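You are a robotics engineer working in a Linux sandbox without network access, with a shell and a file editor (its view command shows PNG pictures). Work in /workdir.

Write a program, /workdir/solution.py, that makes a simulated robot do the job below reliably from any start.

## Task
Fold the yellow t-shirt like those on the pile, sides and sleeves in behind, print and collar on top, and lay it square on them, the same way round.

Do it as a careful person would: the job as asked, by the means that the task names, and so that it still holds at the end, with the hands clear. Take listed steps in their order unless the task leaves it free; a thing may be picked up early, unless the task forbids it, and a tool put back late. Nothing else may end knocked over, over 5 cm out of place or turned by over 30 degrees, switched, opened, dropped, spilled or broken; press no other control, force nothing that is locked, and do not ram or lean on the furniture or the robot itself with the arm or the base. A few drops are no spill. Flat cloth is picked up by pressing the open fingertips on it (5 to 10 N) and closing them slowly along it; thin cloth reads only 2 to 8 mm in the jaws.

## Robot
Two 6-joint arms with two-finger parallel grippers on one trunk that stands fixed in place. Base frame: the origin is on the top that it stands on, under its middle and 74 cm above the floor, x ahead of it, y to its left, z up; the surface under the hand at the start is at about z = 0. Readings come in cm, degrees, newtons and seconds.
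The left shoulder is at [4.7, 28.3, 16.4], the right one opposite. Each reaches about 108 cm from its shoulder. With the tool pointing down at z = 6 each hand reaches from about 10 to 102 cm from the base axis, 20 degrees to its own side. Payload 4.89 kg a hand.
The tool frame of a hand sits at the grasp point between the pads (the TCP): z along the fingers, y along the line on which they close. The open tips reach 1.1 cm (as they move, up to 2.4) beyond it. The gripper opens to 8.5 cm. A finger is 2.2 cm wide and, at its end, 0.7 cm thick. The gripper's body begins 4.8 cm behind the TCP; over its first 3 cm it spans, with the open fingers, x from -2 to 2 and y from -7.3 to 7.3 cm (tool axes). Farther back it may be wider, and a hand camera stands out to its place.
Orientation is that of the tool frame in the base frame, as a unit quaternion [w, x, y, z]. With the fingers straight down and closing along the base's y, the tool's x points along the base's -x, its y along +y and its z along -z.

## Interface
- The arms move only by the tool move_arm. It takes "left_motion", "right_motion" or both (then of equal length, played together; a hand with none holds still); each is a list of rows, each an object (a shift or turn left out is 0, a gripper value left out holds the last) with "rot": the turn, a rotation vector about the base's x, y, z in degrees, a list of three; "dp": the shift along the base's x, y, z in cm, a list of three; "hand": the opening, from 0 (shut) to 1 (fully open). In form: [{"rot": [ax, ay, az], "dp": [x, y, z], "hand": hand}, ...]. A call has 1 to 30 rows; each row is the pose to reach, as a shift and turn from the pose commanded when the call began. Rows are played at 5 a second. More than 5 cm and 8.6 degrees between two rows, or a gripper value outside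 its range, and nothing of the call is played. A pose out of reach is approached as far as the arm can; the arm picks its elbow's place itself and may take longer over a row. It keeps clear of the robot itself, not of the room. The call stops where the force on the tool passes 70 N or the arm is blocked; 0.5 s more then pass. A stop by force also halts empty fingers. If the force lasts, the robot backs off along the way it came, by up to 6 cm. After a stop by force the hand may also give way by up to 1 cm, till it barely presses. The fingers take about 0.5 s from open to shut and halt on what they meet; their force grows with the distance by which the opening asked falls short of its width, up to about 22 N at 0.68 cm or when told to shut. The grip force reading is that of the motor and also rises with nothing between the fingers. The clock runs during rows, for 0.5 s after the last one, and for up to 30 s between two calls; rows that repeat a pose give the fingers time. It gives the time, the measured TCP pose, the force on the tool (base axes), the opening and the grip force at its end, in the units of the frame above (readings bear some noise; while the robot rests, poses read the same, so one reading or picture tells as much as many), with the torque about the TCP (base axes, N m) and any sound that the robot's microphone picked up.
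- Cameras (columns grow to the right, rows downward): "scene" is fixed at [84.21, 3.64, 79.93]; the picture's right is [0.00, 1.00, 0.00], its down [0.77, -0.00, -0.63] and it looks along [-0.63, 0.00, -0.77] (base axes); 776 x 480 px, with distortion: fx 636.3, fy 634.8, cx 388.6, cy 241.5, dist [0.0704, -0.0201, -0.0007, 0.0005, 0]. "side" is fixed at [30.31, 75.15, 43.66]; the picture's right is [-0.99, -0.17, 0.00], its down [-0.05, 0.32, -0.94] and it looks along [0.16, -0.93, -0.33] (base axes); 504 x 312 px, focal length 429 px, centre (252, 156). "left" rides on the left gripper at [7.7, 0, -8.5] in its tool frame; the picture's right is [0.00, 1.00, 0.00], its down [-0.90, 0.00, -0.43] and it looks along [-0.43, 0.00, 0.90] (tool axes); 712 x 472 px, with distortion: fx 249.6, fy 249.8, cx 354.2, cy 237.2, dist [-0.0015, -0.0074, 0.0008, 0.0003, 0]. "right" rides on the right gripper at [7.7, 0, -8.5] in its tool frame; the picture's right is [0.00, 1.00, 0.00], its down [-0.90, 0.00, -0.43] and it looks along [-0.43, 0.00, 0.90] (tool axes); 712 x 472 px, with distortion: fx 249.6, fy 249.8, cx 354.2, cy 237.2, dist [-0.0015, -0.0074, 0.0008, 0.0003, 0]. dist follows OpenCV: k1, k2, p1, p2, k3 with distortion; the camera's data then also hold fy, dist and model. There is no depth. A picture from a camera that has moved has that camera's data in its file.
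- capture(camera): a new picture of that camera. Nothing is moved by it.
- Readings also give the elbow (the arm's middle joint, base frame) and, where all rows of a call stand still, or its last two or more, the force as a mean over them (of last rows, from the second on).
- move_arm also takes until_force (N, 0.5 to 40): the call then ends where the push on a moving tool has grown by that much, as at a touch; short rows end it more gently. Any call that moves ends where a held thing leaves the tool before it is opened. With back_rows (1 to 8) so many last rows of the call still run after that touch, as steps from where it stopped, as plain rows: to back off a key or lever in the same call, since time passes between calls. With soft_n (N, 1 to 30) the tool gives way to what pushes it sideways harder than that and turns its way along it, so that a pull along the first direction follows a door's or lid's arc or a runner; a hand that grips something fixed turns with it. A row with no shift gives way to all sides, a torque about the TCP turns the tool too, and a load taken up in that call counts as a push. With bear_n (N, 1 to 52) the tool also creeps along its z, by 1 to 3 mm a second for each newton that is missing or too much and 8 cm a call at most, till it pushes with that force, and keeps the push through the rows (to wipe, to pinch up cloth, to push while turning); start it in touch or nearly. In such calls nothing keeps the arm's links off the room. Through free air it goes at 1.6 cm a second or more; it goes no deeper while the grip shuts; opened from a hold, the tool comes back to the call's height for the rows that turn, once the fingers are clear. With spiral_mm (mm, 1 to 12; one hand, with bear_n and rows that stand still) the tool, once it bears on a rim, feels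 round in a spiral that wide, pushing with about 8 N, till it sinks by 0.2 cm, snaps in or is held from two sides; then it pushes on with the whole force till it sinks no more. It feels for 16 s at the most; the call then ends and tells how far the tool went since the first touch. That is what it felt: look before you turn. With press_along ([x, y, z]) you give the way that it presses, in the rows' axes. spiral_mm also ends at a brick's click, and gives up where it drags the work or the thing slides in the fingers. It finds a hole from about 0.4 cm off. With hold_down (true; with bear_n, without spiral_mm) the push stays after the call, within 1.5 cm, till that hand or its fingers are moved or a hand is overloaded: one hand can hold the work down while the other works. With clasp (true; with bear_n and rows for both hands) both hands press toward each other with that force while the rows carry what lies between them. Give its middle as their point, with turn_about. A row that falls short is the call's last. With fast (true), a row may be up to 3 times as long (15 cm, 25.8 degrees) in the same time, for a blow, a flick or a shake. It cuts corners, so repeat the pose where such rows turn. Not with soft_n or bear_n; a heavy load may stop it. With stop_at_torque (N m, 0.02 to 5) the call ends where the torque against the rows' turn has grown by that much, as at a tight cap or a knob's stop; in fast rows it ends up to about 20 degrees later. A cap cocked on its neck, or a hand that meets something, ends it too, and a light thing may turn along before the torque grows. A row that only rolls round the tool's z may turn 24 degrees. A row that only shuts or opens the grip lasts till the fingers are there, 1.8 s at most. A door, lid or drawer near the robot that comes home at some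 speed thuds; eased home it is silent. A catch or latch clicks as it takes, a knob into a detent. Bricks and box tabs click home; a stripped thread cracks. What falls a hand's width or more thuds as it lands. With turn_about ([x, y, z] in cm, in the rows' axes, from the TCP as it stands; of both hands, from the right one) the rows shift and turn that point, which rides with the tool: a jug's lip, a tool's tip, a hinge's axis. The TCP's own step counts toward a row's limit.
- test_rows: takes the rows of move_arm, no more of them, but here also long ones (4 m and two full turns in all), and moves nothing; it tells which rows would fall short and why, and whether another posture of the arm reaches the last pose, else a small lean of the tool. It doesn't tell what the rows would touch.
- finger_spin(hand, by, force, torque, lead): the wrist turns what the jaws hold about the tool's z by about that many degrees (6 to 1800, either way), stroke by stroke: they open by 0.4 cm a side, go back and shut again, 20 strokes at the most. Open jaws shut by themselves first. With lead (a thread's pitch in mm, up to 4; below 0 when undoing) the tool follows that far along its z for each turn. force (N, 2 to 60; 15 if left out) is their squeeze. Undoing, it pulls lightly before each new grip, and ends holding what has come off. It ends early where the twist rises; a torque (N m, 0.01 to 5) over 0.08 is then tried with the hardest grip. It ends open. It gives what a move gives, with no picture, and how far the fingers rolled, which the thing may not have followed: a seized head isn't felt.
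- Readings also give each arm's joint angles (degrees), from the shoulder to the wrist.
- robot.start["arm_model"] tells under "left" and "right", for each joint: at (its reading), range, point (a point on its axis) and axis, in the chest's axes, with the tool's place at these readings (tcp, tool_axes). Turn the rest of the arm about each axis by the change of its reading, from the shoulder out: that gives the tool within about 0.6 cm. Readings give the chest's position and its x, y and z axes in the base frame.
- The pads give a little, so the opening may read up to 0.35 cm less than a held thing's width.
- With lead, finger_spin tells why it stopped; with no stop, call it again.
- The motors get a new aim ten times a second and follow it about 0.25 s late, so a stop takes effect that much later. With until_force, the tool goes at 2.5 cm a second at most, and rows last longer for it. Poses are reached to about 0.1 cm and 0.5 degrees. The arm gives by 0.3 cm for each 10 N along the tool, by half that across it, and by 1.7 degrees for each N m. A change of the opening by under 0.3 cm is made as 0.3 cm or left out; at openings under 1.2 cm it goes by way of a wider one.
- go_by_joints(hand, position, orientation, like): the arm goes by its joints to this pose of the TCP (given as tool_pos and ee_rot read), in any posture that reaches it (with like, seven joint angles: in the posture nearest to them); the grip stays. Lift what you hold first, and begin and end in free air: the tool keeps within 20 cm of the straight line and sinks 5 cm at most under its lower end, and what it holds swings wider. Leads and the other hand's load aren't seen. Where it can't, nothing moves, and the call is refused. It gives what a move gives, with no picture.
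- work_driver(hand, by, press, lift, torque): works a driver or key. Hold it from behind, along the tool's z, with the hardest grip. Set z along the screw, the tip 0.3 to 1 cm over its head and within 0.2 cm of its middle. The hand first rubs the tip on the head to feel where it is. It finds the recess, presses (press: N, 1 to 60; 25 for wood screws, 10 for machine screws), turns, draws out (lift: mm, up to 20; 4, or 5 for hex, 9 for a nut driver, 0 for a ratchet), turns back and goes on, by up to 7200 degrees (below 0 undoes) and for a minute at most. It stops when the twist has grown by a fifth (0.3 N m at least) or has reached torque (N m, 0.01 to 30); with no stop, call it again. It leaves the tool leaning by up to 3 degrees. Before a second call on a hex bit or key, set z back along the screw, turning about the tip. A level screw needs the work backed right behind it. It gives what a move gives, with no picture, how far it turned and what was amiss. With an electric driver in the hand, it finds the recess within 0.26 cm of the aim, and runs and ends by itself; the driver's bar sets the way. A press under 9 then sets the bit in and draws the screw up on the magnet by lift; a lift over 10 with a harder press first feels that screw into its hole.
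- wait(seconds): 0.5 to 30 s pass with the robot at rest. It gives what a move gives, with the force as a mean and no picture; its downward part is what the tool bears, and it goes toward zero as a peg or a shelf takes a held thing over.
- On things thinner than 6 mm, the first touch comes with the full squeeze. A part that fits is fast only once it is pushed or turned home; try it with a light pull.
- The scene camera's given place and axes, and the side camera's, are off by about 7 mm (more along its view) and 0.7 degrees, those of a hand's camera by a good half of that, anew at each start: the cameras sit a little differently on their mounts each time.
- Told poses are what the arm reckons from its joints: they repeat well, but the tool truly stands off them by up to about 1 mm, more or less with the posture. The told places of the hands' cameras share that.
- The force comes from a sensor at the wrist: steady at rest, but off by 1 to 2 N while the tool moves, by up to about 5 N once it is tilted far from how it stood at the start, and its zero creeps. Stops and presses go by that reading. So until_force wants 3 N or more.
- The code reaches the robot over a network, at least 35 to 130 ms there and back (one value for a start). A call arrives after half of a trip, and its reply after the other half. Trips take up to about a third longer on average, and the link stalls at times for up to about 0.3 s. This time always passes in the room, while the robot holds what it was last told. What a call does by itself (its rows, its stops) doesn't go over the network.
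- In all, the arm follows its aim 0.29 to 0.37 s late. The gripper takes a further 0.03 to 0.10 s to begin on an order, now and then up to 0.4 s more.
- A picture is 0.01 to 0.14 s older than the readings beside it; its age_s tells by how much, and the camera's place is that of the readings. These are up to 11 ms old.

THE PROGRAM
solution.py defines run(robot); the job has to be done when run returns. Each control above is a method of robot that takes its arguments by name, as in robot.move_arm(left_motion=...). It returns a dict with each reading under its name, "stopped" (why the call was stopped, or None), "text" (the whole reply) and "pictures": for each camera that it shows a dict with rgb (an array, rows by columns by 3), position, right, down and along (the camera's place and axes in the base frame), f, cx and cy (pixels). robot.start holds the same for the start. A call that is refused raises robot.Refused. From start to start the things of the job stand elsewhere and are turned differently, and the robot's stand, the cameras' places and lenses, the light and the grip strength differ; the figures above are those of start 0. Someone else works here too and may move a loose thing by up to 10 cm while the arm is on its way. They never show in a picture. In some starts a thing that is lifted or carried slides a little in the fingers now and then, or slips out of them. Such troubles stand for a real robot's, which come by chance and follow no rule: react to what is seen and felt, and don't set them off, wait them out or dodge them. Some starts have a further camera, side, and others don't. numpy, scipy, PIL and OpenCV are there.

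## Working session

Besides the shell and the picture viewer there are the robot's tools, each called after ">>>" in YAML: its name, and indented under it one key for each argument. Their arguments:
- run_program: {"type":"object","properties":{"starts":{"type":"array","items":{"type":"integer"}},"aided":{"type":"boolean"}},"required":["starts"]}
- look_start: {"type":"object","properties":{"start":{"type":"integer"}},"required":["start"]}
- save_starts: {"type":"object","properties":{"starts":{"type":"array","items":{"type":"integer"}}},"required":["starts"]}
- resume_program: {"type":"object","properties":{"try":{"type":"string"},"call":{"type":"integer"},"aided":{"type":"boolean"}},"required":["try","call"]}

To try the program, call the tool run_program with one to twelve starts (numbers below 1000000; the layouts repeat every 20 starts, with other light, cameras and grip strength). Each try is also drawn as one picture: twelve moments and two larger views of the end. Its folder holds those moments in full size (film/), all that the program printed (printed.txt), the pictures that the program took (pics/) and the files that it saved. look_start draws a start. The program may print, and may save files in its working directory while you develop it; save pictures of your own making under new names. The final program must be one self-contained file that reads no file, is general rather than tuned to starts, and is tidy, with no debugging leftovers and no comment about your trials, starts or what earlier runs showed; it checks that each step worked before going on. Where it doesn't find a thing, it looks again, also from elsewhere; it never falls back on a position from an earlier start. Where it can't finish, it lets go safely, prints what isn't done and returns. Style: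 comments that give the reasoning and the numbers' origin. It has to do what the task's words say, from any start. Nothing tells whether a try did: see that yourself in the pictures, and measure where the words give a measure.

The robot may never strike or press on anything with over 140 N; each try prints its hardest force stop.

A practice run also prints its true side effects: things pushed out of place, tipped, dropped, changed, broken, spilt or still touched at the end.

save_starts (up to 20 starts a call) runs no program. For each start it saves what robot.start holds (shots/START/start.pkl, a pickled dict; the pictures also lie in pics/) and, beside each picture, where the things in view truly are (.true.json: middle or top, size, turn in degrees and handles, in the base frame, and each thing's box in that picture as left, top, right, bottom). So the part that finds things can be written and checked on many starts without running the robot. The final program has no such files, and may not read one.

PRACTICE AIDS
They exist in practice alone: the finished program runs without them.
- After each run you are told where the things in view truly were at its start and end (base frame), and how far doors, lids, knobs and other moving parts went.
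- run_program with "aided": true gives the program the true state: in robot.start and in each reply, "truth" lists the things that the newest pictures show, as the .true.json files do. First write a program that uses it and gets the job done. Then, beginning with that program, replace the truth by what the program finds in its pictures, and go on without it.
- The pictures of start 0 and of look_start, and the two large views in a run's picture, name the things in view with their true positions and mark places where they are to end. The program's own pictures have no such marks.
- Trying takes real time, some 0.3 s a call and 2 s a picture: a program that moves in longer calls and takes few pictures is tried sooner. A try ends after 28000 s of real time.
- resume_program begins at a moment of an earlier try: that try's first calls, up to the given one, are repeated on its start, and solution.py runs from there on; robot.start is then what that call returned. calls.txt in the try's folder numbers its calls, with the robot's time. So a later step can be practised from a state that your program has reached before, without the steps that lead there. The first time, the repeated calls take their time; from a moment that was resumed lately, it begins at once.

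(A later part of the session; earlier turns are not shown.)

```bash
cd /workdir; cat dev/f1.py dev/f2.py dev/e6.py; cat dev/vis.py dev/top.py dev/mont.py
```

```text
def side_fold(b, F, sg, V):
    near, far = ('left', 'right') if sg > 0 else ('right', 'left')
    ins = V['ins']; w = ins + V['gap']; vf = 9.0
    ang = 31.0
    ns = np.array([-np.sin(np.radians(ang)), sg * np.cos(np.radians(ang))])
    e = np.array([27.8, sg * 22.5]) - V['along'] * np.array([np.cos(np.radians(ang)), sg * np.sin(np.radians(ang))])
    cs = e - ns * (ins - w / 2); ch = np.array([V['uh'], sg * (15.05 - (ins - w / 2))])
    syaw = sg * ang
    b.go('to', **{near: (F(*cs, 10), ori(F.yaw + syaw), w / 8.52), far: (F(*ch, 10), ori(F.yaw), w / 8.52)})
    pinch(b, {near: (F(*cs, 0), ori(F.yaw + syaw), -(ns[0] * F.u + ns[1] * F.v)), far: (F(*ch, 0), ori(F.yaw), -sg * F.v)}, w=w, keep=1.0, force=V.get('f', 7))
    g = {h: F.inv(b.pos(h)) for h in (near, far)}
    N = 14
    paths = {near: [], far: []}
    for i in range(1, N + 1):
        t = i / N; th = np.pi * t
        for h in paths:
            v0 = abs(g[h][1]); v1 = 2 * vf - v0 + (V['sloop'] if h == near else V['loop'])
            rad = (v0 - v1) / 2
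            v = (v0 + v1) / 2 + rad * np.cos(th); z = 0.2 + (rad + 1) * np.sin(th) * (V['sh'] if h == near else V['h']) + V['zend'] * t
            y = F.yaw + (syaw * (1 - 2 * t) if h == near else 0)
            R = ori(y, 0, sg * V['tilt'] * t)
            paths[h].append((F(g[h][0] + (V['du'] * t if h == near else 0), sg * v, z) - R.apply([0, 0, 2.4]), R, 0))
    b.play(paths, 'arc'); report(b, F, 'laid')
    b.go('open', n=3, **{h: (b.pos(h) + [0, 0, 1.2 * np.sin(np.radians(V['tilt']))], None, 0.3) for h in paths})
    b.go('up', step=2, **{h: [(b.pos(h) + np.r_[-sg * F.v * 3, 1.5], None, None), (b.pos(h) + np.r_[-sg * F.v * 4, 8], None, None)] for h in paths})
    look(b, F); report(b, F, 'done')
def look(b, F, u=22):
    b.go('away', right=(F(25, -28, 26), ori(F.yaw, 0), 1), left=(F(u, 18, 28), ori(F.yaw, 12), 1))
    b.go('away', left=(F(u, 0, 28), ori(F.yaw, 8), 1))
    b.cap('left')
def reframe(b, F):
    sh = b.thing('yellow t-shirt')[0]
    c = np.array(sh['own_corners'][0][:2]); n = np.array(sh['neck'][:2])
    d = n - c; yaw = np.degrees(np.arctan2(d[1], d[0]) - np.arctan2(15.05, 38.55))
    G = Frame(n, yaw); return Frame(G(-38.55, 0, 0), yaw)
def half_fold(b, F, V):
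    ins = V['hins']; w = ins + V['hgap']; vg = V['hv']
    sgs = {'left': 1, 'right': -1}
    b.go('to', **{h: (F(ins - w / 2, s * 14, 14), ori(F.yaw - s * 90), w / 8.52) for h, s in sgs.items()})
    pinch(b, {h: (F(ins - w / 2, s * vg, 0), ori(F.yaw - s * 90), F.u) for h, s in sgs.items()}, w=w, keep=1.0, force=V.get('hf', 7))
    b.cap('right'); report(b, F, 'pinched')
    g = {h: F.inv(b.pos(h)) for h in sgs}
    N = 24; paths = {h: [] for h in sgs}
    for i in range(1, N + 1):
        t = i / N; th = np.pi * t
        for h, s in sgs.items():
            u0 = g[h][0]; u1 = V['hu']; rad = (u1 - u0) / 2
            R = Rot.from_rotvec(np.r_[F.v, 0] * V['htilt'] * t, degrees=True) * ori(F.yaw - s * 90)
            paths[h].append((F((u0 + u1) / 2 - rad * np.cos(th), s * vg, 0.2 + rad * np.sin(th) * V['hh'] + 2.0 * t) - R.apply([0, 0, 2.4]), R, 0))
    b.play(paths, 'arc'); b.cap('side'); b.cap('right'); report(b, F, 'laid')
    b.go('open', n=3, **{h: (b.pos(h) + [0, 0, 1.2 * np.sin(np.radians(V['htilt']))], None, 0.35) for h in paths})
    b.go('up', step=2, **{h: [(b.pos(h) + np.r_[F.u * 3, 2], None, None), (b.pos(h) + np.r_[F.u * 3, 8], None, None)] for h in paths})
    b.go('apart', **{h: (F(28, s * 18, 20), ori(F.yaw - s * 90), None) for h, s in sgs.items()})
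    look(b, F, 28); b.cap('side'); report(b, F, 'done')
BASE = dict(ins=2.7, gap=0.8, h=0.9, sh=0.8, tilt=40, loop=1.3, sloop=3.5, uh=2.5, du=0, along=0, zend=1.2,
            hins=3.0, hgap=0.8, hv=6.5, hu=34, hh=0.8, htilt=30)
def project(c, P):
    d = np.asarray(P, float) - np.array(c['position']); z = d @ np.array(c['along']); x = d @ np.array(c['right']) / z; y = d @ np.array(c['down']) / z
    k1, k2, p1, p2, k3 = c.get('dist', [0] * 5); r2 = x * x + y * y; s = 1 + k1 * r2 + k2 * r2 * r2 + k3 * r2 ** 3
    xd = x * s + 2 * p1 * x * y + p2 * (r2 + 2 * x * x); yd = y * s + p1 * (r2 + 2 * y * y) + 2 * p2 * x * y
    bad = (z <= 0) | (r2 > 3.2)
    return np.where(bad, -1e4, c['f'] * xd + c['cx']), np.where(bad, -1e4, c.get('fy', c['f']) * yd + c['cy'])
def extent(c, F, z, ur=(10, 45), vr=(-14, 14)):
    im = cv2.GaussianBlur(c['rgb'], (0, 0), 0.8).astype('f4'); s = im.sum(2) + 1
    m = (((im[..., 0] - im[..., 2]) / s > 0.09) & ((im[..., 1] - im[..., 2]) / s > 0.11) & (s > 120)).astype('f4')
    U, V = np.meshgrid(np.arange(*ur, 0.1), np.arange(*vr, 0.1), indexing='ij')
    x, y = project(c, np.dstack([F.o[0] + U * F.u[0] + V * F.v[0], F.o[1] + U * F.u[1] + V * F.v[1], U * 0 + z]))
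    M = cv2.remap(m, x.astype('f4'), y.astype('f4'), cv2.INTER_LINEAR) > 0.5
    us = U[:, 0][M.sum(1) > 60]; vs = V[0][M.sum(0) > 80]
    return us.min(), us.max(), vs.min(), vs.max()
def frame_rot(d, tilt, flip):
    """closing along d (unit xy); fingers lean to point along d by tilt"""
    yaw = np.degrees(np.arctan2(d[1], d[0])) - 90
    return ori(yaw, 0, tilt) * Rot.from_euler('z', 180 * flip, degrees=True)
def tipz(w): return 2.4 - 1.3 * (w / 8.5) ** 3
def carry(b, F, V, hand='right'):
    look(b, F, 28)
    u0, u1, v0, v1 = extent(b.cap('left'), F, 1.3); print('extent', u0, u1, v0, v1)
    pile = max(b.thing('folded yellow t-shirt'), key=lambda o: o['centre'][2]); P = Frame(pile['centre'], pile['yaw'] + 90)
    um, vm = (u0 + u1) / 2, (v0 + v1) / 2
    # e: edge point, d: inward; pe: where the edge goes, pd: inward there
    if V['edge'] == 'fold': e, d, pe, pd, L, flip = F(u0, vm, 0), F.u, P(-9.9, 0, 0), P.u, u1 - u0, 1
    if V['edge'] == 'left': e, d, pe, pd, L, flip = F(um, v1, 0), -F.v, P(-9.9 + um - u0, -(v1 - v0) / 2, 0), P.v, v1 - v0, 1
    if V['edge'] == 'right': e, d, pe, pd, L, flip = F(um, v0, 0), F.v, P(-9.9 + um - u0, (v1 - v0) / 2, 0), -P.v, v1 - v0, 0
    if V['edge'] == 'neck': e, d, pe, pd, L, flip = F(u1, vm, 0), -F.u, P(-9.9 + u1 - u0, 0, 0), -P.u, u1 - u0, 0
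    d3 = np.r_[d, 0]; pd3 = np.r_[pd, 0]; Z = np.array([0, 0, 1.])
    tl = np.radians(V['ptilt']); gap = 0.7; w = (V['pins'] + gap) / np.cos(tl)
    R = frame_rot(d, V['ptilt'], flip); az = R.apply([0, 0, 1]); ay = d3 * np.cos(tl) + Z * np.sin(tl)
    low = e - d3 * gap + Z * (0.7 * np.sin(tl))
    tcp = low + ay * w / 2 - az * tipz(w)
    b.go('park', left=(F(22, 30, 26), ori(0), 1))
    b.go('to', **{hand: [(tcp + Z * 10, R, w / 8.52), (tcp + Z * 2.0, R, w / 8.52)]})
    b.go('down', step=0.5, kw=dict(until_force=4), **{hand: (tcp - Z * 0.3, R, None)})
    p = b.pos(hand); n = 10
    if V['keep'] == 'inner': end = p + ay * (w - 1) / 2 - Z * (w - 1) * np.sin(tl)
    else: end = p - ay * (w - 1) / 2 + d3 * V['push']
    b.play({hand: [(p + (end - p) * min(1, i / n), R, max(0, w / 8.52 * (1 - i / n))) for i in range(1, n + 3)]}, 'pinch', bear_n=7, press_along=[0, 0, -1])
    b.cap(hand); b.cap('side')
    tip0 = b.pos(hand) + az * 2.4; Lh = L - 2.5; N = 12; path = []
    for i in range(1, N + 1):
        t = i / N; Rt = frame_rot(d, V['ptilt'] * (1 - t), flip); th = t * np.pi / 2
        path.append((tip0 + d3 * Lh * 0.7 * (1 - np.cos(th)) + Z * (Lh + 7) * np.sin(th) - Rt.apply([0, 0, 2.4]), Rt, 0))
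    b.play({hand: path}, 'lift'); b.cap('side')
    # the hem side faced d; it has to face away from pd
    R0 = frame_rot(-pd, 0, flip); start = pe + pd3 * (L + V['over'])
    mid = (b.pos(hand) + start) / 2; mid[2] = b.pos(hand)[2]
    ang = (R0 * b.rot(hand).inv()).as_rotvec(degrees=True)[2]
    y0 = np.degrees(np.arctan2(*b.rot(hand).apply([-1, 0, 0])[1::-1])); y1 = np.degrees(np.arctan2(*R0.apply([-1, 0, 0])[1::-1]))
    b.go('carry', step=3, **{hand: [(mid, ori((y0 + y1) / 2), 0), (np.r_[start[:2], mid[2]], R0, 0)]})
    b.cap('side'); b.cap('scene')
    N = 20; path = []; top = 4.1; endp = pe + pd3 * V['eins']
    span = np.linalg.norm(start - endp)
    for i in range(0, N + 1):
        t = i / N; th = t * np.pi / 2; Rt = frame_rot(-pd, -V['ltilt'] * t, flip)
        zt = top + V['lz'] + (Lh + V['dz'] - V['lz']) * np.cos(th) ** V['pw']
        path.append((start - pd3 * span * np.sin(th) + Z * zt - Rt.apply([0, 0, 2.4]), Rt, 0))
    b.go('lower', step=2, **{hand: path[0]})
    b.play({hand: path[1:11]}, 'lay'); b.cap('side'); b.play({hand: path[11:]}, 'lay'); b.cap('side')
    b.go('open', n=4, **{hand: (None, None, 0.4)})
    p = b.pos(hand)
    b.go('up', step=1.5, **{hand: [(p - pd3 * 3.5 + Z * 2, None, None), (p - pd3 * 4 + Z * 10, None, None)]})
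    b.go('look', **{hand: (P(3, 0, 20), ori(P.yaw, 15), 1)}); b.cap(hand); b.cap('side')
    b.go('look', **{hand: (P(-14, 14, 10), ori(P.yaw - 45, -20), 1)}); b.cap(hand)
    report(b, P, 'end')
def run(robot):
    b = Bot(robot); F = shirt_frame(b); t0 = time.time()
    V = dict(BASE, edge='fold', ptilt=0, pins=3.5, keep='inner', push=0, over=0, eins=2.0, ltilt=30, lz=0.8, dz=-1, pw=1.3, hu=33.5)
    S = [dict(sloop=2.3, sh=0.55), dict(sloop=2.3, sh=0.4), dict(sloop=2.3, sh=0.55, du=-1), dict(sloop=2.3, sh=0.55, zend=0.6), dict(sloop=1.6, sh=0.4), dict(sloop=2.3, sh=0.55, along=-0.8)]
    k = variant(robot); V.update(S[k % 6])
    V.update([{}, dict(ptilt=20), dict(ptilt=40, keep='outer', push=2, pins=2.5), dict(ptilt=20, pins=4.5, ltilt=0), dict(ptilt=0, pins=4.5, ltilt=45), dict(ptilt=30, pins=3, keep='outer', push=2.5, over=3),
              dict(edge='left'), dict(edge='left', ptilt=20), dict(edge='right', ptilt=20), dict(edge='right', ptilt=40, keep='outer', push=2, pins=2.5), dict(edge='right', ptilt=30, pins=4.5), dict(edge='neck', ptilt=20, pins=4.0, ltilt=15)][k])
    print(V, F.o, F.yaw)
    side_fold(b, F, 1, V); print(time.time() - t0)
    F = reframe(b, F); print('F', F.o, F.yaw)
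    side_fold(b, F, -1, V); print(time.time() - t0)
    F = shirt_frame(b); F = Frame(F(-0.3, 0, 0), F.yaw); print('F', F.o, F.yaw)
    half_fold(b, F, V); print(time.time() - t0)
    carry(b, F, V); print(time.time() - t0)
import numpy as np, cv2, json
def load(f):
    c=json.load(open(f[:-4]+'.json')); c['rgb']=cv2.imread(f)[:,:,::-1].copy(); return c
def project(c,P):
    d=np.asarray(P,float)-np.array(c['position']); z=d@np.array(c['along']); x=d@np.array(c['right'])/z; y=d@np.array(c['down'])/z
    k1,k2,p1,p2,k3=c.get('dist',[0]*5); r2=x*x+y*y; s=1+k1*r2+k2*r2*r2+k3*r2**3
    xd=x*s+2*p1*x*y+p2*(r2+2*x*x); yd=y*s+p1*(r2+2*y*y)+2*p2*x*y
    bad=(z<=0)|(r2>3.2)
    return np.where(bad,-1e4,c['f']*xd+c['cx']), np.where(bad,-1e4,c.get('fy',c['f'])*yd+c['cy'])
def ortho(c,o,yaw,ur,vr,z=0.3,res=15,grid=True):
    # picture: u up, v to the left (as seen from above)
    u=np.array([np.cos(np.radians(yaw)),np.sin(np.radians(yaw))]); v=np.array([-u[1],u[0]])
    U,V=np.meshgrid(np.arange(ur[1],ur[0],-1/res),np.arange(vr[1],vr[0],-1/res),indexing='ij')
    P=np.dstack([o[0]+U*u[0]+V*v[0],o[1]+U*u[1]+V*v[1],np.full_like(U,z)])
    x,y=project(c,P); im=cv2.remap(c['rgb'],x.astype('f4'),y.astype('f4'),cv2.INTER_CUBIC)
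    if grid:
        ov=im.copy()
        for a in range(int(np.ceil(ur[0]/5))*5,int(ur[1])+1,5):
            r=int((ur[1]-a)*res); cv2.line(ov,(0,r),(im.shape[1],r),(255,255,255),1); cv2.putText(im,str(a),(0,r-2),0,0.4,(255,255,255),1);cv2.putText(ov,str(a),(0,r-2),0,0.4,(255,255,255),1)
        for a in range(int(np.ceil(vr[0]/5))*5,int(vr[1])+1,5):
            r=int((vr[1]-a)*res); cv2.line(ov,(r,0),(r,im.shape[0]),(255,255,255),1); cv2.putText(im,str(a),(r+2,12),0,0.4,(255,255,255),1);cv2.putText(ov,str(a),(r+2,12),0,0.4,(255,255,255),1)
        im=cv2.addWeighted(im,0.7,ov,0.3,0)
    return im
def save(f,im): cv2.imwrite(f,np.ascontiguousarray(im[:,:,::-1]))
import sys,glob; sys.path.insert(0,'dev')
from vis import *
# usage: top.py run cam index(list, negative from the end) x y yaw u0 u1 v0 v1 z res cols
run,cam=sys.argv[1:3]; idx=[int(i) for i in sys.argv[3].split(',')]; x,y,yaw,u0,u1,v0,v1,z,res,cols=map(float,sys.argv[4:14]); cols=int(cols)
ims=[]
for i in idx:
  for d in sorted(glob.glob(f'runs/{run}_*'),key=lambda s:int(s.split('start')[-1].split('_')[0])):
    fs=sorted(glob.glob(f'{d}/pics/*_{cam}.png'))
    try: f=fs[i]
    except IndexError: continue
    im=ortho(load(f),[x,y],yaw,(u0,u1),(v0,v1),z=z,res=res); cv2.putText(im,d.split('start')[-1],(30,35),0,0.7,(255,0,0),2); ims.append(im)
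while len(ims)%cols: ims.append(np.zeros_like(ims[0]))
save('pics/m.png',np.vstack([np.hstack(ims[i:i+cols]) for i in range(0,len(ims),cols)]))
import sys,cv2,numpy as np,glob,os
# usage: mont.py out cols width files...
out,cols,w=sys.argv[1],int(sys.argv[2]),int(sys.argv[3]); fs=sys.argv[4:]
ims=[]
for f in fs:
    im=cv2.imread(f); h=int(w*im.shape[0]/im.shape[1]); im=cv2.resize(im,(w,h),interpolation=cv2.INTER_AREA if w<im.shape[1] else cv2.INTER_CUBIC)
    cv2.putText(im,'/'.join(f.split('/')[1:2]+f.split('/')[-1:])[:-4],(4,14),0,0.45,(255,255,255),1); ims.append(im)
H=max(i.shape[0] for i in ims); ims=[np.vstack([i,np.zeros((H-i.shape[0],w,3),np.uint8)]) for i in ims]
while len(ims)%cols: ims.append(np.zeros_like(ims[0]))
cv2.imwrite(out,np.vstack([np.hstack(ims[i:i+cols]) for i in range(0,len(ims),cols)]))
```

```bash
cd /workdir; ls runs/010_start20 runs/010_start20/pics; cat runs/010_start20/log.txt | tail -32 | cut -c1-260; cat shots/0/pics/*scene.true.json | head -c 3000
```

```text
runs/010_start20:
calls.txt
film
film.png
log.txt
pics
printed.txt
solution.py

runs/010_start20/pics:
000_left.json
000_left.png
000_right.json
000_right.png
000_scene.json
000_scene.png
000_side.json
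000_side.png
013_left.json
013_left.png
026_left.json
026_left.png
033_right.json
033_right.png
036_side.json
036_side.png
037_right.json
037_right.png
045_left.json
045_left.png
046_side.json
046_side.png
049_left.json
049_left.png
050_left.json
050_left.png
057_right.json
057_right.png
058_side.json
058_side.png
061_side.json
061_side.png
064_side.json
064_side.png
065_scene.json
065_scene.png
068_side.json
068_side.png
071_side.json
071_side.png
077_right.json
077_right.png
078_side.json
078_side.png
080_right.json
080_right.png
[42.3] to stop=None | l [17.19 15.37 14.02] F[ 0.4  0.6 -0.4] w3.84 g0.0 | r [ 23.53 -11.89  14.05] F[ 0.2 -0.4 -0.1] w3.76 g0.2
[43.8] over stop=None | l [18.92  7.98  3.06] F[ 0.   0.4 -0.1] w3.84 g0.2 | r [21.87 -4.66  2.97] F[-0.4 -0.3 -0.3] w3.76 g0.0
[45.3] bear stop=None | l [18.99  8.03  2.61] F[-0.1  0.7  7.7] w3.89 g1.1 | r [21.85 -4.68  2.59] F[ 0.  -0.5  6.5] w3.8 g1.3
[48.0] pinch stop=None | l [20.55  8.42  2.82] F[-2.1 -0.2  6.7] w0.48 g10.2 | r [23.43 -4.3   2.78] F[-2.4 -0.5  7.9] w0.4 g8.0
   TRUTH pinched own [ 2.85 -5.41  2.4 ] [2.61 5.11 2.5 ] [29.65 -2.67  0.9 ] [29.87  2.72  1.6 ] neck [37.54 -0.07  0.2 ] top 2.7 open 0.58
[53.6] arc stop=None | l [51.62 15.59  4.  ] F[ 0.7 -0.7 -1.8] w0.4 g7.0 | r [54.56  2.88  3.99] F[-0.1  0.5  0.2] w0.4 g6.5
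   TRUTH laid own [34.55 -5.44  3.6 ] [34.67  5.31  3.8 ] [29.65 -2.67  0.8 ] [29.99  2.8   1.3 ] neck [37.54 -0.07  0.2 ] top 5.2 open 0.31
[55.1] open stop=None | l [51.62 15.6   4.66] F[ 0.8 -0.4 -2.5] w3.0 g0.1 | r [54.57  2.86  4.62] F[-0.4  0.7 -0.1] w2.96 g0.2
[57.0] up stop=None | l [54.54 16.29 12.63] F[ 0.9  0.1 -2.6] w3.0 g0.1 | r [57.48  3.52 12.62] F[-0.1 -0.1 -0.2] w2.96 g0.0
[59.6] apart stop=None | l [42.64 25.23 19.96] F[-0.1  0.  -0.6] w3.0 g0.2 | r [50.76 -9.77 19.99] F[-0.2 -0.1 -0.1] w2.96 g0.0
[63.8] away stop=None | l [42.46 25.32 28.  ] F[ 0.4 -0.2 -0.9] w8.53 g0.0 | r [ 49.88 -20.26  25.98] F[ 0.5  0.2 -0.3] w8.48 g0.0
[65.6] away stop=None | l [46.58  7.64 28.02] F[ 0.3  0.7 -0.7] w8.53 g0.0 | r [ 49.87 -20.28  25.98] F[ 0.3  0.3 -0.4] w8.48 g0.0
   TRUTH done own [36.36 -6.06  0.9 ] [36.3   5.24  0.6 ] [29.65 -2.67  0.9 ] [29.87  2.72  1.4 ] neck [37.54 -0.07  0.2 ] top 3.6 open 0.32
361.20059156417847
[67.5] away stop=None | l [42.5  25.29 28.03] F[ 0.5 -0.1 -1.2] w8.53 g0.1 | r [ 49.99 -20.23  25.99] F[-0.2  0.5 -0.2] w8.48 g0.0
[69.3] away stop=None | l [46.62  7.71 27.95] F[ 0.3  0.3 -1.1] w8.53 g0.1 | r [ 49.99 -20.22  25.99] F[-0.2  0.5 -0.4] w8.48 g0.1
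extent 18.59999999999997 37.4999999999999 -9.900000000000015 9.199999999999918
[71.9] park stop=None | l [34.03 35.67 26.01] F[ 0.4 -0.1 -0.4] w8.53 g0.0 | r [ 49.98 -20.18  26.  ] F[-0.4  0.5 -0.2] w8.48 g0.0
[75.6] to stop=None | l [34.02 35.66 26.  ] F[ 0.4 -0.3 -0.5] w8.53 g0.0 | r [38.08  5.39  5.07] F[ 0.1 -0.4  0.2] w4.43 g0.0
[77.6] down stop=stopped in row 5 (right hand): the force on the tool changed by as much as was asked; the commanded pose now lies on the row's line, as far along as the tool got | l [34.02 35.66 26.  ] F[ 0.3 -0.2 -0.5] w8.53 g0.0 | r [38.17  5.48  2.95] F[-0
[80.7] pinch stop=None | l [34.02 35.66 26.01] F[ 0.5 -0.2 -0.3] w8.53 g0.1 | r [39.77  5.82  2.65] F[-2.3 -1.4  8.3] w0.67 g17.4
[84.0] lift stop=None | l [34.03 35.67 26.  ] F[ 0.4 -0.2 -0.6] w8.53 g0.0 | r [51.74  8.57 25.86] F[ 0.   0.1 -0.6] w0.63 g15.3
[90.8] carry stop=None | l [34.02 35.66 26.  ] F[ 0.1 -0.1 -0.5] w8.53 g0.1 | r [ 50.73 -37.43  25.92] F[ 0.1  0.2 -0.6] w0.44 g42.6
[92.3] lower stop=None | l [34.02 35.66 26.  ] F[ 0.2  0.1 -0.2] w8.53 g0.1 | r [ 50.8  -37.46  21.85] F[ 0.3  0.  -0.5] w0.44 g42.6
[95.0] lay stop=None | l [34.02 35.66 26.  ] F[ 0.1  0.  -0.5] w8.53 g0.1 | r [ 39.64 -31.46  16.54] F[ 0.3 -0.2 -0.3] w0.4 g42.4
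[97.8] lay stop=None | l [34.02 35.66 26.01] F[ 0.   0.  -0.2] w8.53 g0.1 | r [ 34.74 -28.91   7.18] F[-1.5 -0.1  4. ] w0.4 g42.9
[105.3] open stop=None | l [34.02 35.66 26.  ] F[ 0.3 -0.2 -0.3] w8.53 g0.0 | r [ 34.71 -28.91   7.15] F[-0.3 -0.8 -0.3] w3.4 g0.0
[107.8] up stop=None | l [34.02 35.66 26.  ] F[ 0.2 -0.4 -0.7] w8.53 g0.1 | r [ 31.24 -27.04  17.01] F[-0.3 -0.1 -0.9] w3.4 g0.1
[111.3] look stop=None | l [34.02 35.66 26.01] F[ 0.3  0.  -0.3] w8.53 g0.1 | r [ 45.46 -34.61  19.95] F[-0.3  0.1 -0.2] w8.53 g0.0
[113.8] look stop=None | l [34.02 35.68 26.01] F[ 0.4  0.1 -0.5] w8.53 g0.1 | r [ 36.97 -14.24  10.05] F[-0.8  0.2 -0.2] w8.53 g0.2
   TRUTH end own [4.34 5.25 4.2 ] [  6.88 -10.16   4.2 ] [0.63 1.58 7.5 ] [ 3.1 -2.2  5.2] neck [ 8.08 -0.92  6.6 ] top 8.9 open 0.3
597.780326128006
{"time_s": 0.0, "things": [{"name": "yellow t-shirt", "centre": [39.6, 5.7, 0.2], "corners": [[44.5, 30.4, 0.3], [16.3, 16.0, 0.3], [22.8, -13.4, 0.2], [54.4, -14.6, 0.3]], "top_z": 0.8, "own_corners": [[22.8, -13.4, 0.2], [16.3, 16.0, 0.3], [44.5, 30.4, 0.3], [54.4, -14.6, 0.3]], "lies_open": 1.0, "neck": [57.2, 9.6, 0.2], "box": [247, 229, 595, 486]}, {"name": "folded yellow t-shirt", "centre": [42.8, -33.2, 3.0], "size": [18.0, 19.9, 2.0], "yaw": -118.0, "tilt": 0, "foot_top_z": [2.0, 4.1], "box": [36, 316, 211, 443]}, {"name": "folded yellow t-shirt", "centre": [42.5, -34.0, 1.0], "size": [18.0, 19.9, 2.0], "yaw": -121.0, "tilt": 0, "foot_top_z": [-0.2, 2.2], "box": [37, 385, 183, 451]}, {"name": "silk primula pot", "centre": [74.0, 52.8, 6.5], "size": [8.4, 8.0, 13.1], "yaw": -90.0, "tilt": 0, "foot_top_z": [0.0, 13.1]}]}
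```

View /workdir/start0/pics/000_scene.png

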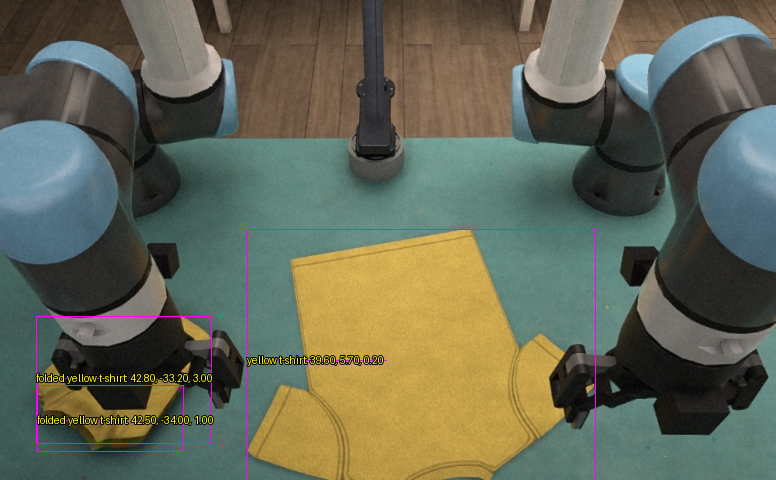

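```bash
cd /workdir; R=runs/010_start20/pics; python dev/mont.py pics/m.png 3 600 $R/050_left.png $R/057_right.png $R/058_side.png $R/061_side.png $R/064_side.png $R/068_side.png $R/071_side.png $R/077_right.png $R/080_right.png
```

```text
(no output)
```

View /workdir/pics/m.png

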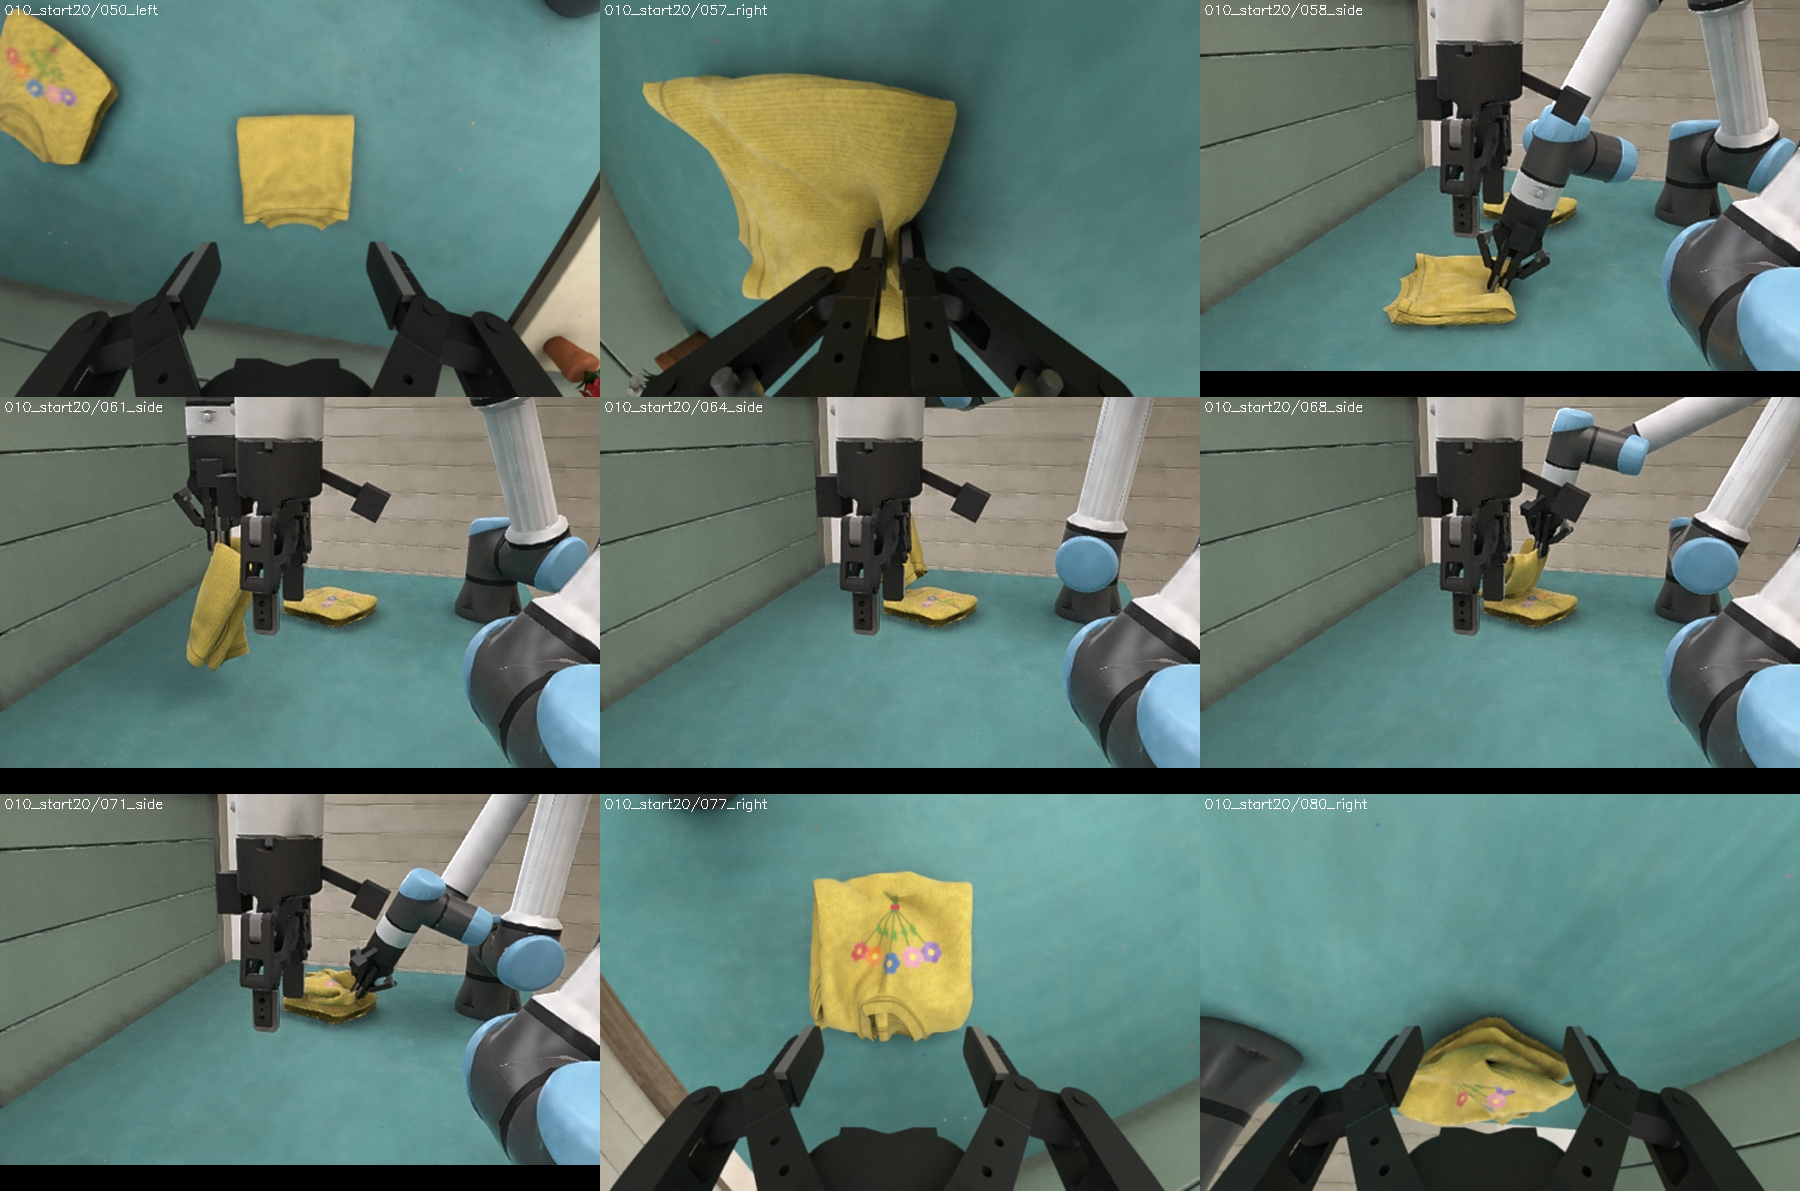

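```bash
cd /workdir; for s in 0 40 60 80 100 120 200; do echo "== $s"; grep -A6 "\] down" runs/010_start$s/log.txt | cut -c1-60,100-330 | grep -v TRUTH | sed 's/| l \[[^|]*|/|/' | cut -c1-220; done; fs=""; for s in 0 40 60 80; do n=($(ls runs/010_start$s/pics/*_right.png)); m=($(ls runs/010_start$s/pics/*_side.png)); fs="$fs ${n[3]} ${m[3]} ${m[4]}"; done; python dev/mont.py pics/m.png 3 600 $fs
```

```text
== 0
[78.0] down stop=stopped in row 5 (right hand): the force oned; the commanded pose now lies on the row's line, as far along as the tool got | r [38.9   5.5   2.89] F[-0.9 -0.8  2.2] w4.2 g0.1
[81.2] pinch stop=None | l [34.05 35.83 26.  ] F[-0.1 -0.4 - F[-2.7 -0.6  6. ] w0.65 g10.3
[84.4] lift stop=None | l [34.05 35.84 26.  ] F[0.  0.1 0. ]0.5  0.  -0.8] w0.48 g21.4
[91.2] carry stop=None | l [34.05 35.83 26.  ] F[-0.1 -0.2 -29] F[-0.3  0.  -0.2] w0.0 g15.4
[92.7] lower stop=None | l [34.05 35.83 26.  ] F[-0.1 -0.2  04] F[-0.2 -0.1  0.3] w0.0 g15.7
[95.4] lay stop=None | l [34.05 35.83 26.  ] F[-0.1 -0.1 -0.] F[ 0.6 -1.1 -0.1] w0.0 g15.5
[98.2] lay stop=None | l [34.05 35.84 26.  ] F[ 0.1 -0.1 -0.] F[ 0.6 -1.8 -0.1] w0.0 g15.6
== 40
[74.8] down stop=stopped in row 5 (right hand): the force oned; the commanded pose now lies on the row's line, as far along as the tool got | r [36.92  5.31  3.46] F[-0.1 -0.5  1.3] w4.22 g0.1
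[77.8] pinch stop=None | l [34.2  35.89 26.06] F[ 0.  -0.2   F[-3.6 -1.8  6.6] w0.37 g21.7
[81.1] lift stop=None | l [34.21 35.9  26.06] F[-0.1 -0.2  0F[ 0.   0.7 -0.5] w0.37 g22.2
[87.7] carry stop=None | l [34.2  35.89 26.06] F[-0.5 -0.3  69] F[0.1 0.8 0.2] w0.0 g17.5
[89.0] lower stop=None | l [34.2  35.9  26.06] F[-0.1  0.2  51] F[0.  0.8 0.3] w0.0 g17.8
[91.7] lay stop=None | l [34.2  35.89 26.06] F[-0.4  0.3  0.] F[0.5 0.  0.3] w0.0 g17.0
[94.3] lay stop=None | l [34.2  35.9  26.06] F[-0.3  0.2 -0.] F[ 0.1 -0.3  0. ] w0.0 g17.9
== 60
[76.8] down stop=stopped in row 5 (right hand): the force oned; the commanded pose now lies on the row's line, as far along as the tool got | r [ 46.49 -11.99   3.04] F[0.3 0.6 0.9] w5.57 g0.1
[79.9] pinch stop=None | l [55.17 18.86 26.09] F[0.2 0.7 0.1 F[-2.4 -0.2  6.7] w0.6 g6.9
[83.1] lift stop=None | l [55.17 18.86 26.08] F[0.1 0.6 0.1]F[-0.3  0.7 -0.3] w0.48 g24.4
[89.5] carry stop=None | l [55.17 18.86 26.08] F[0.2 0.4 0.  F[-0.6  0.9  0. ] w0.0 g19.9
[90.9] lower stop=None | l [55.17 18.86 26.08] F[0.1 0.5 0.  F[0.  0.1 0.8] w0.0 g20.5
[93.7] lay stop=None | l [55.17 18.86 26.08] F[0.  0.4 0. ] [0.2 0.4 0.5] w0.0 g19.7
[96.4] lay stop=None | l [55.17 18.86 26.08] F[0.2 0.4 0. ] [0.1 0.1 0.8] w0.0 g19.9
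== 80
[80.2] down stop=stopped in row 5 (right hand): the force oned; the commanded pose now lies on the row's line, as far along as the tool got | r [39.57  5.94  2.93] F[-1.   0.4  2.9] w5.2 g0.4
[83.4] pinch stop=None | l [33.58 35.6  26.07] F[-0.5 -0.3   F[-3.  -0.3  7. ] w0.68 g5.7
[86.9] lift stop=None | l [33.59 35.6  26.07] F[-0.4 -0.5  0F[-0.1  0.7 -0.4] w0.39 g34.8
[88.9] carry stop=stopped in row 6 (right hand): the held ths now the measured one | r [52.32  1.32 26.12] F[ 0.   0.7 -0.1] w0.21 g0.0
[93.3] lower stop=None | l [33.59 35.6  26.07] F[-0.3 -0.6  27] F[-0.2  0.7  0.2] w0.0 g27.9
== 100
[76.4] down stop=stopped in row 5 (right hand): the force oned; the commanded pose now lies on the row's line, as far along as the tool got | r [37.33  5.66  3.19] F[0.1 0.7 1.1] w4.32 g0.0
[79.5] pinch stop=None | l [33.71 35.84 26.01] F[-0.3 -0.1 - F[-3.6  0.1  6.6] w0.48 g21.1
[83.0] lift stop=None | l [33.72 35.85 26.  ] F[ 0.  -0.1  0F[ 0.1  0.2 -1.2] w0.43 g21.1
[89.8] carry stop=None | l [33.72 35.83 26.  ] F[ 0.2 -0.4  34] F[ 0.   0.4 -0.3] w0.0 g15.8
[91.3] lower stop=None | l [33.71 35.84 26.01] F[-0.2  0.  -32] F[ 0.2  0.  -0.4] w0.0 g15.8
[94.0] lay stop=None | l [33.71 35.84 26.  ] F[-0.1 -0.3  0.] F[ 0.6 -0.3  0. ] w0.0 g15.7
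[96.8] lay stop=None | l [33.71 35.84 26.01] F[-0.2 -0.2 -0.] F[0.6 0.1 0.5] w0.0 g15.3
== 120
[76.0] down stop=stopped in row 5 (right hand): the force oned; the commanded pose now lies on the row's line, as far along as the tool got | r [44.89 15.68  3.  ] F[-0.3 -0.7  2.6] w4.2 g0.7
[79.2] pinch stop=None | l [33.4  35.38 26.05] F[-0.7  0.5   F[-0.7  1.8  6.5] w0.56 g18.4
[82.5] lift stop=None | l [33.4  35.37 26.05] F[-0.5  0.5  0F[-0.2 -0.1 -0.3] w0.56 g18.0
[85.3] carry stop=None | l [33.4  35.37 26.04] F[-0.5  1.   37] F[ 0.4 -0.3 -0.3] w0.52 g29.0
[86.9] lower stop=None | l [33.4  35.38 26.05] F[-0.8  0.8  06] F[-0.3 -0.5  0. ] w0.52 g28.6
[89.6] lay stop=None | l [33.4  35.38 26.05] F[-0.5  0.3  0.] F[-0.2 -0.2 -0.5] w0.52 g28.4
[92.5] lay stop=None | l [33.4  35.38 26.05] F[-0.7  0.4  0.] F[-1.1 -1.2  4.9] w0.52 g28.6
== 200
[74.4] down stop=stopped in row 5 (right hand): the force oned; the commanded pose now lies on the row's line, as far along as the tool got | r [47.59 -0.52  3.39] F[ 1.   1.6 -0.5] w5.95 g0.1
[77.5] pinch stop=None | l [33.5  35.74 25.98] F[ 0.  -0.1 - F[ 2.3 -2.   5.9] w0.83 g12.8
[80.7] lift stop=None | l [33.5  35.74 25.97] F[-0.1 -0.2 -0F[ 0.1  0.1 -0.5] w0.77 g10.8
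[85.5] carry stop=None | l [33.51 35.73 25.97] F[-0.2 -0.2 -36] F[ 0.2  0.1 -0.7] w0.67 g24.4
[86.9] lower stop=None | l [33.5  35.74 25.97] F[-0.1 -0.2 -24] F[ 0.3  0.  -0.3] w0.67 g24.5
[89.6] lay stop=None | l [33.5  35.74 25.97] F[ 0.1 -0.1 -0.] F[-0.7 -0.6  0.5] w0.67 g24.8
[92.3] lay stop=None | l [33.5  35.74 25.97] F[ 0.  -0.2 -0.] F[-1.5 -2.5  8.1] w0.67 g25.0
```

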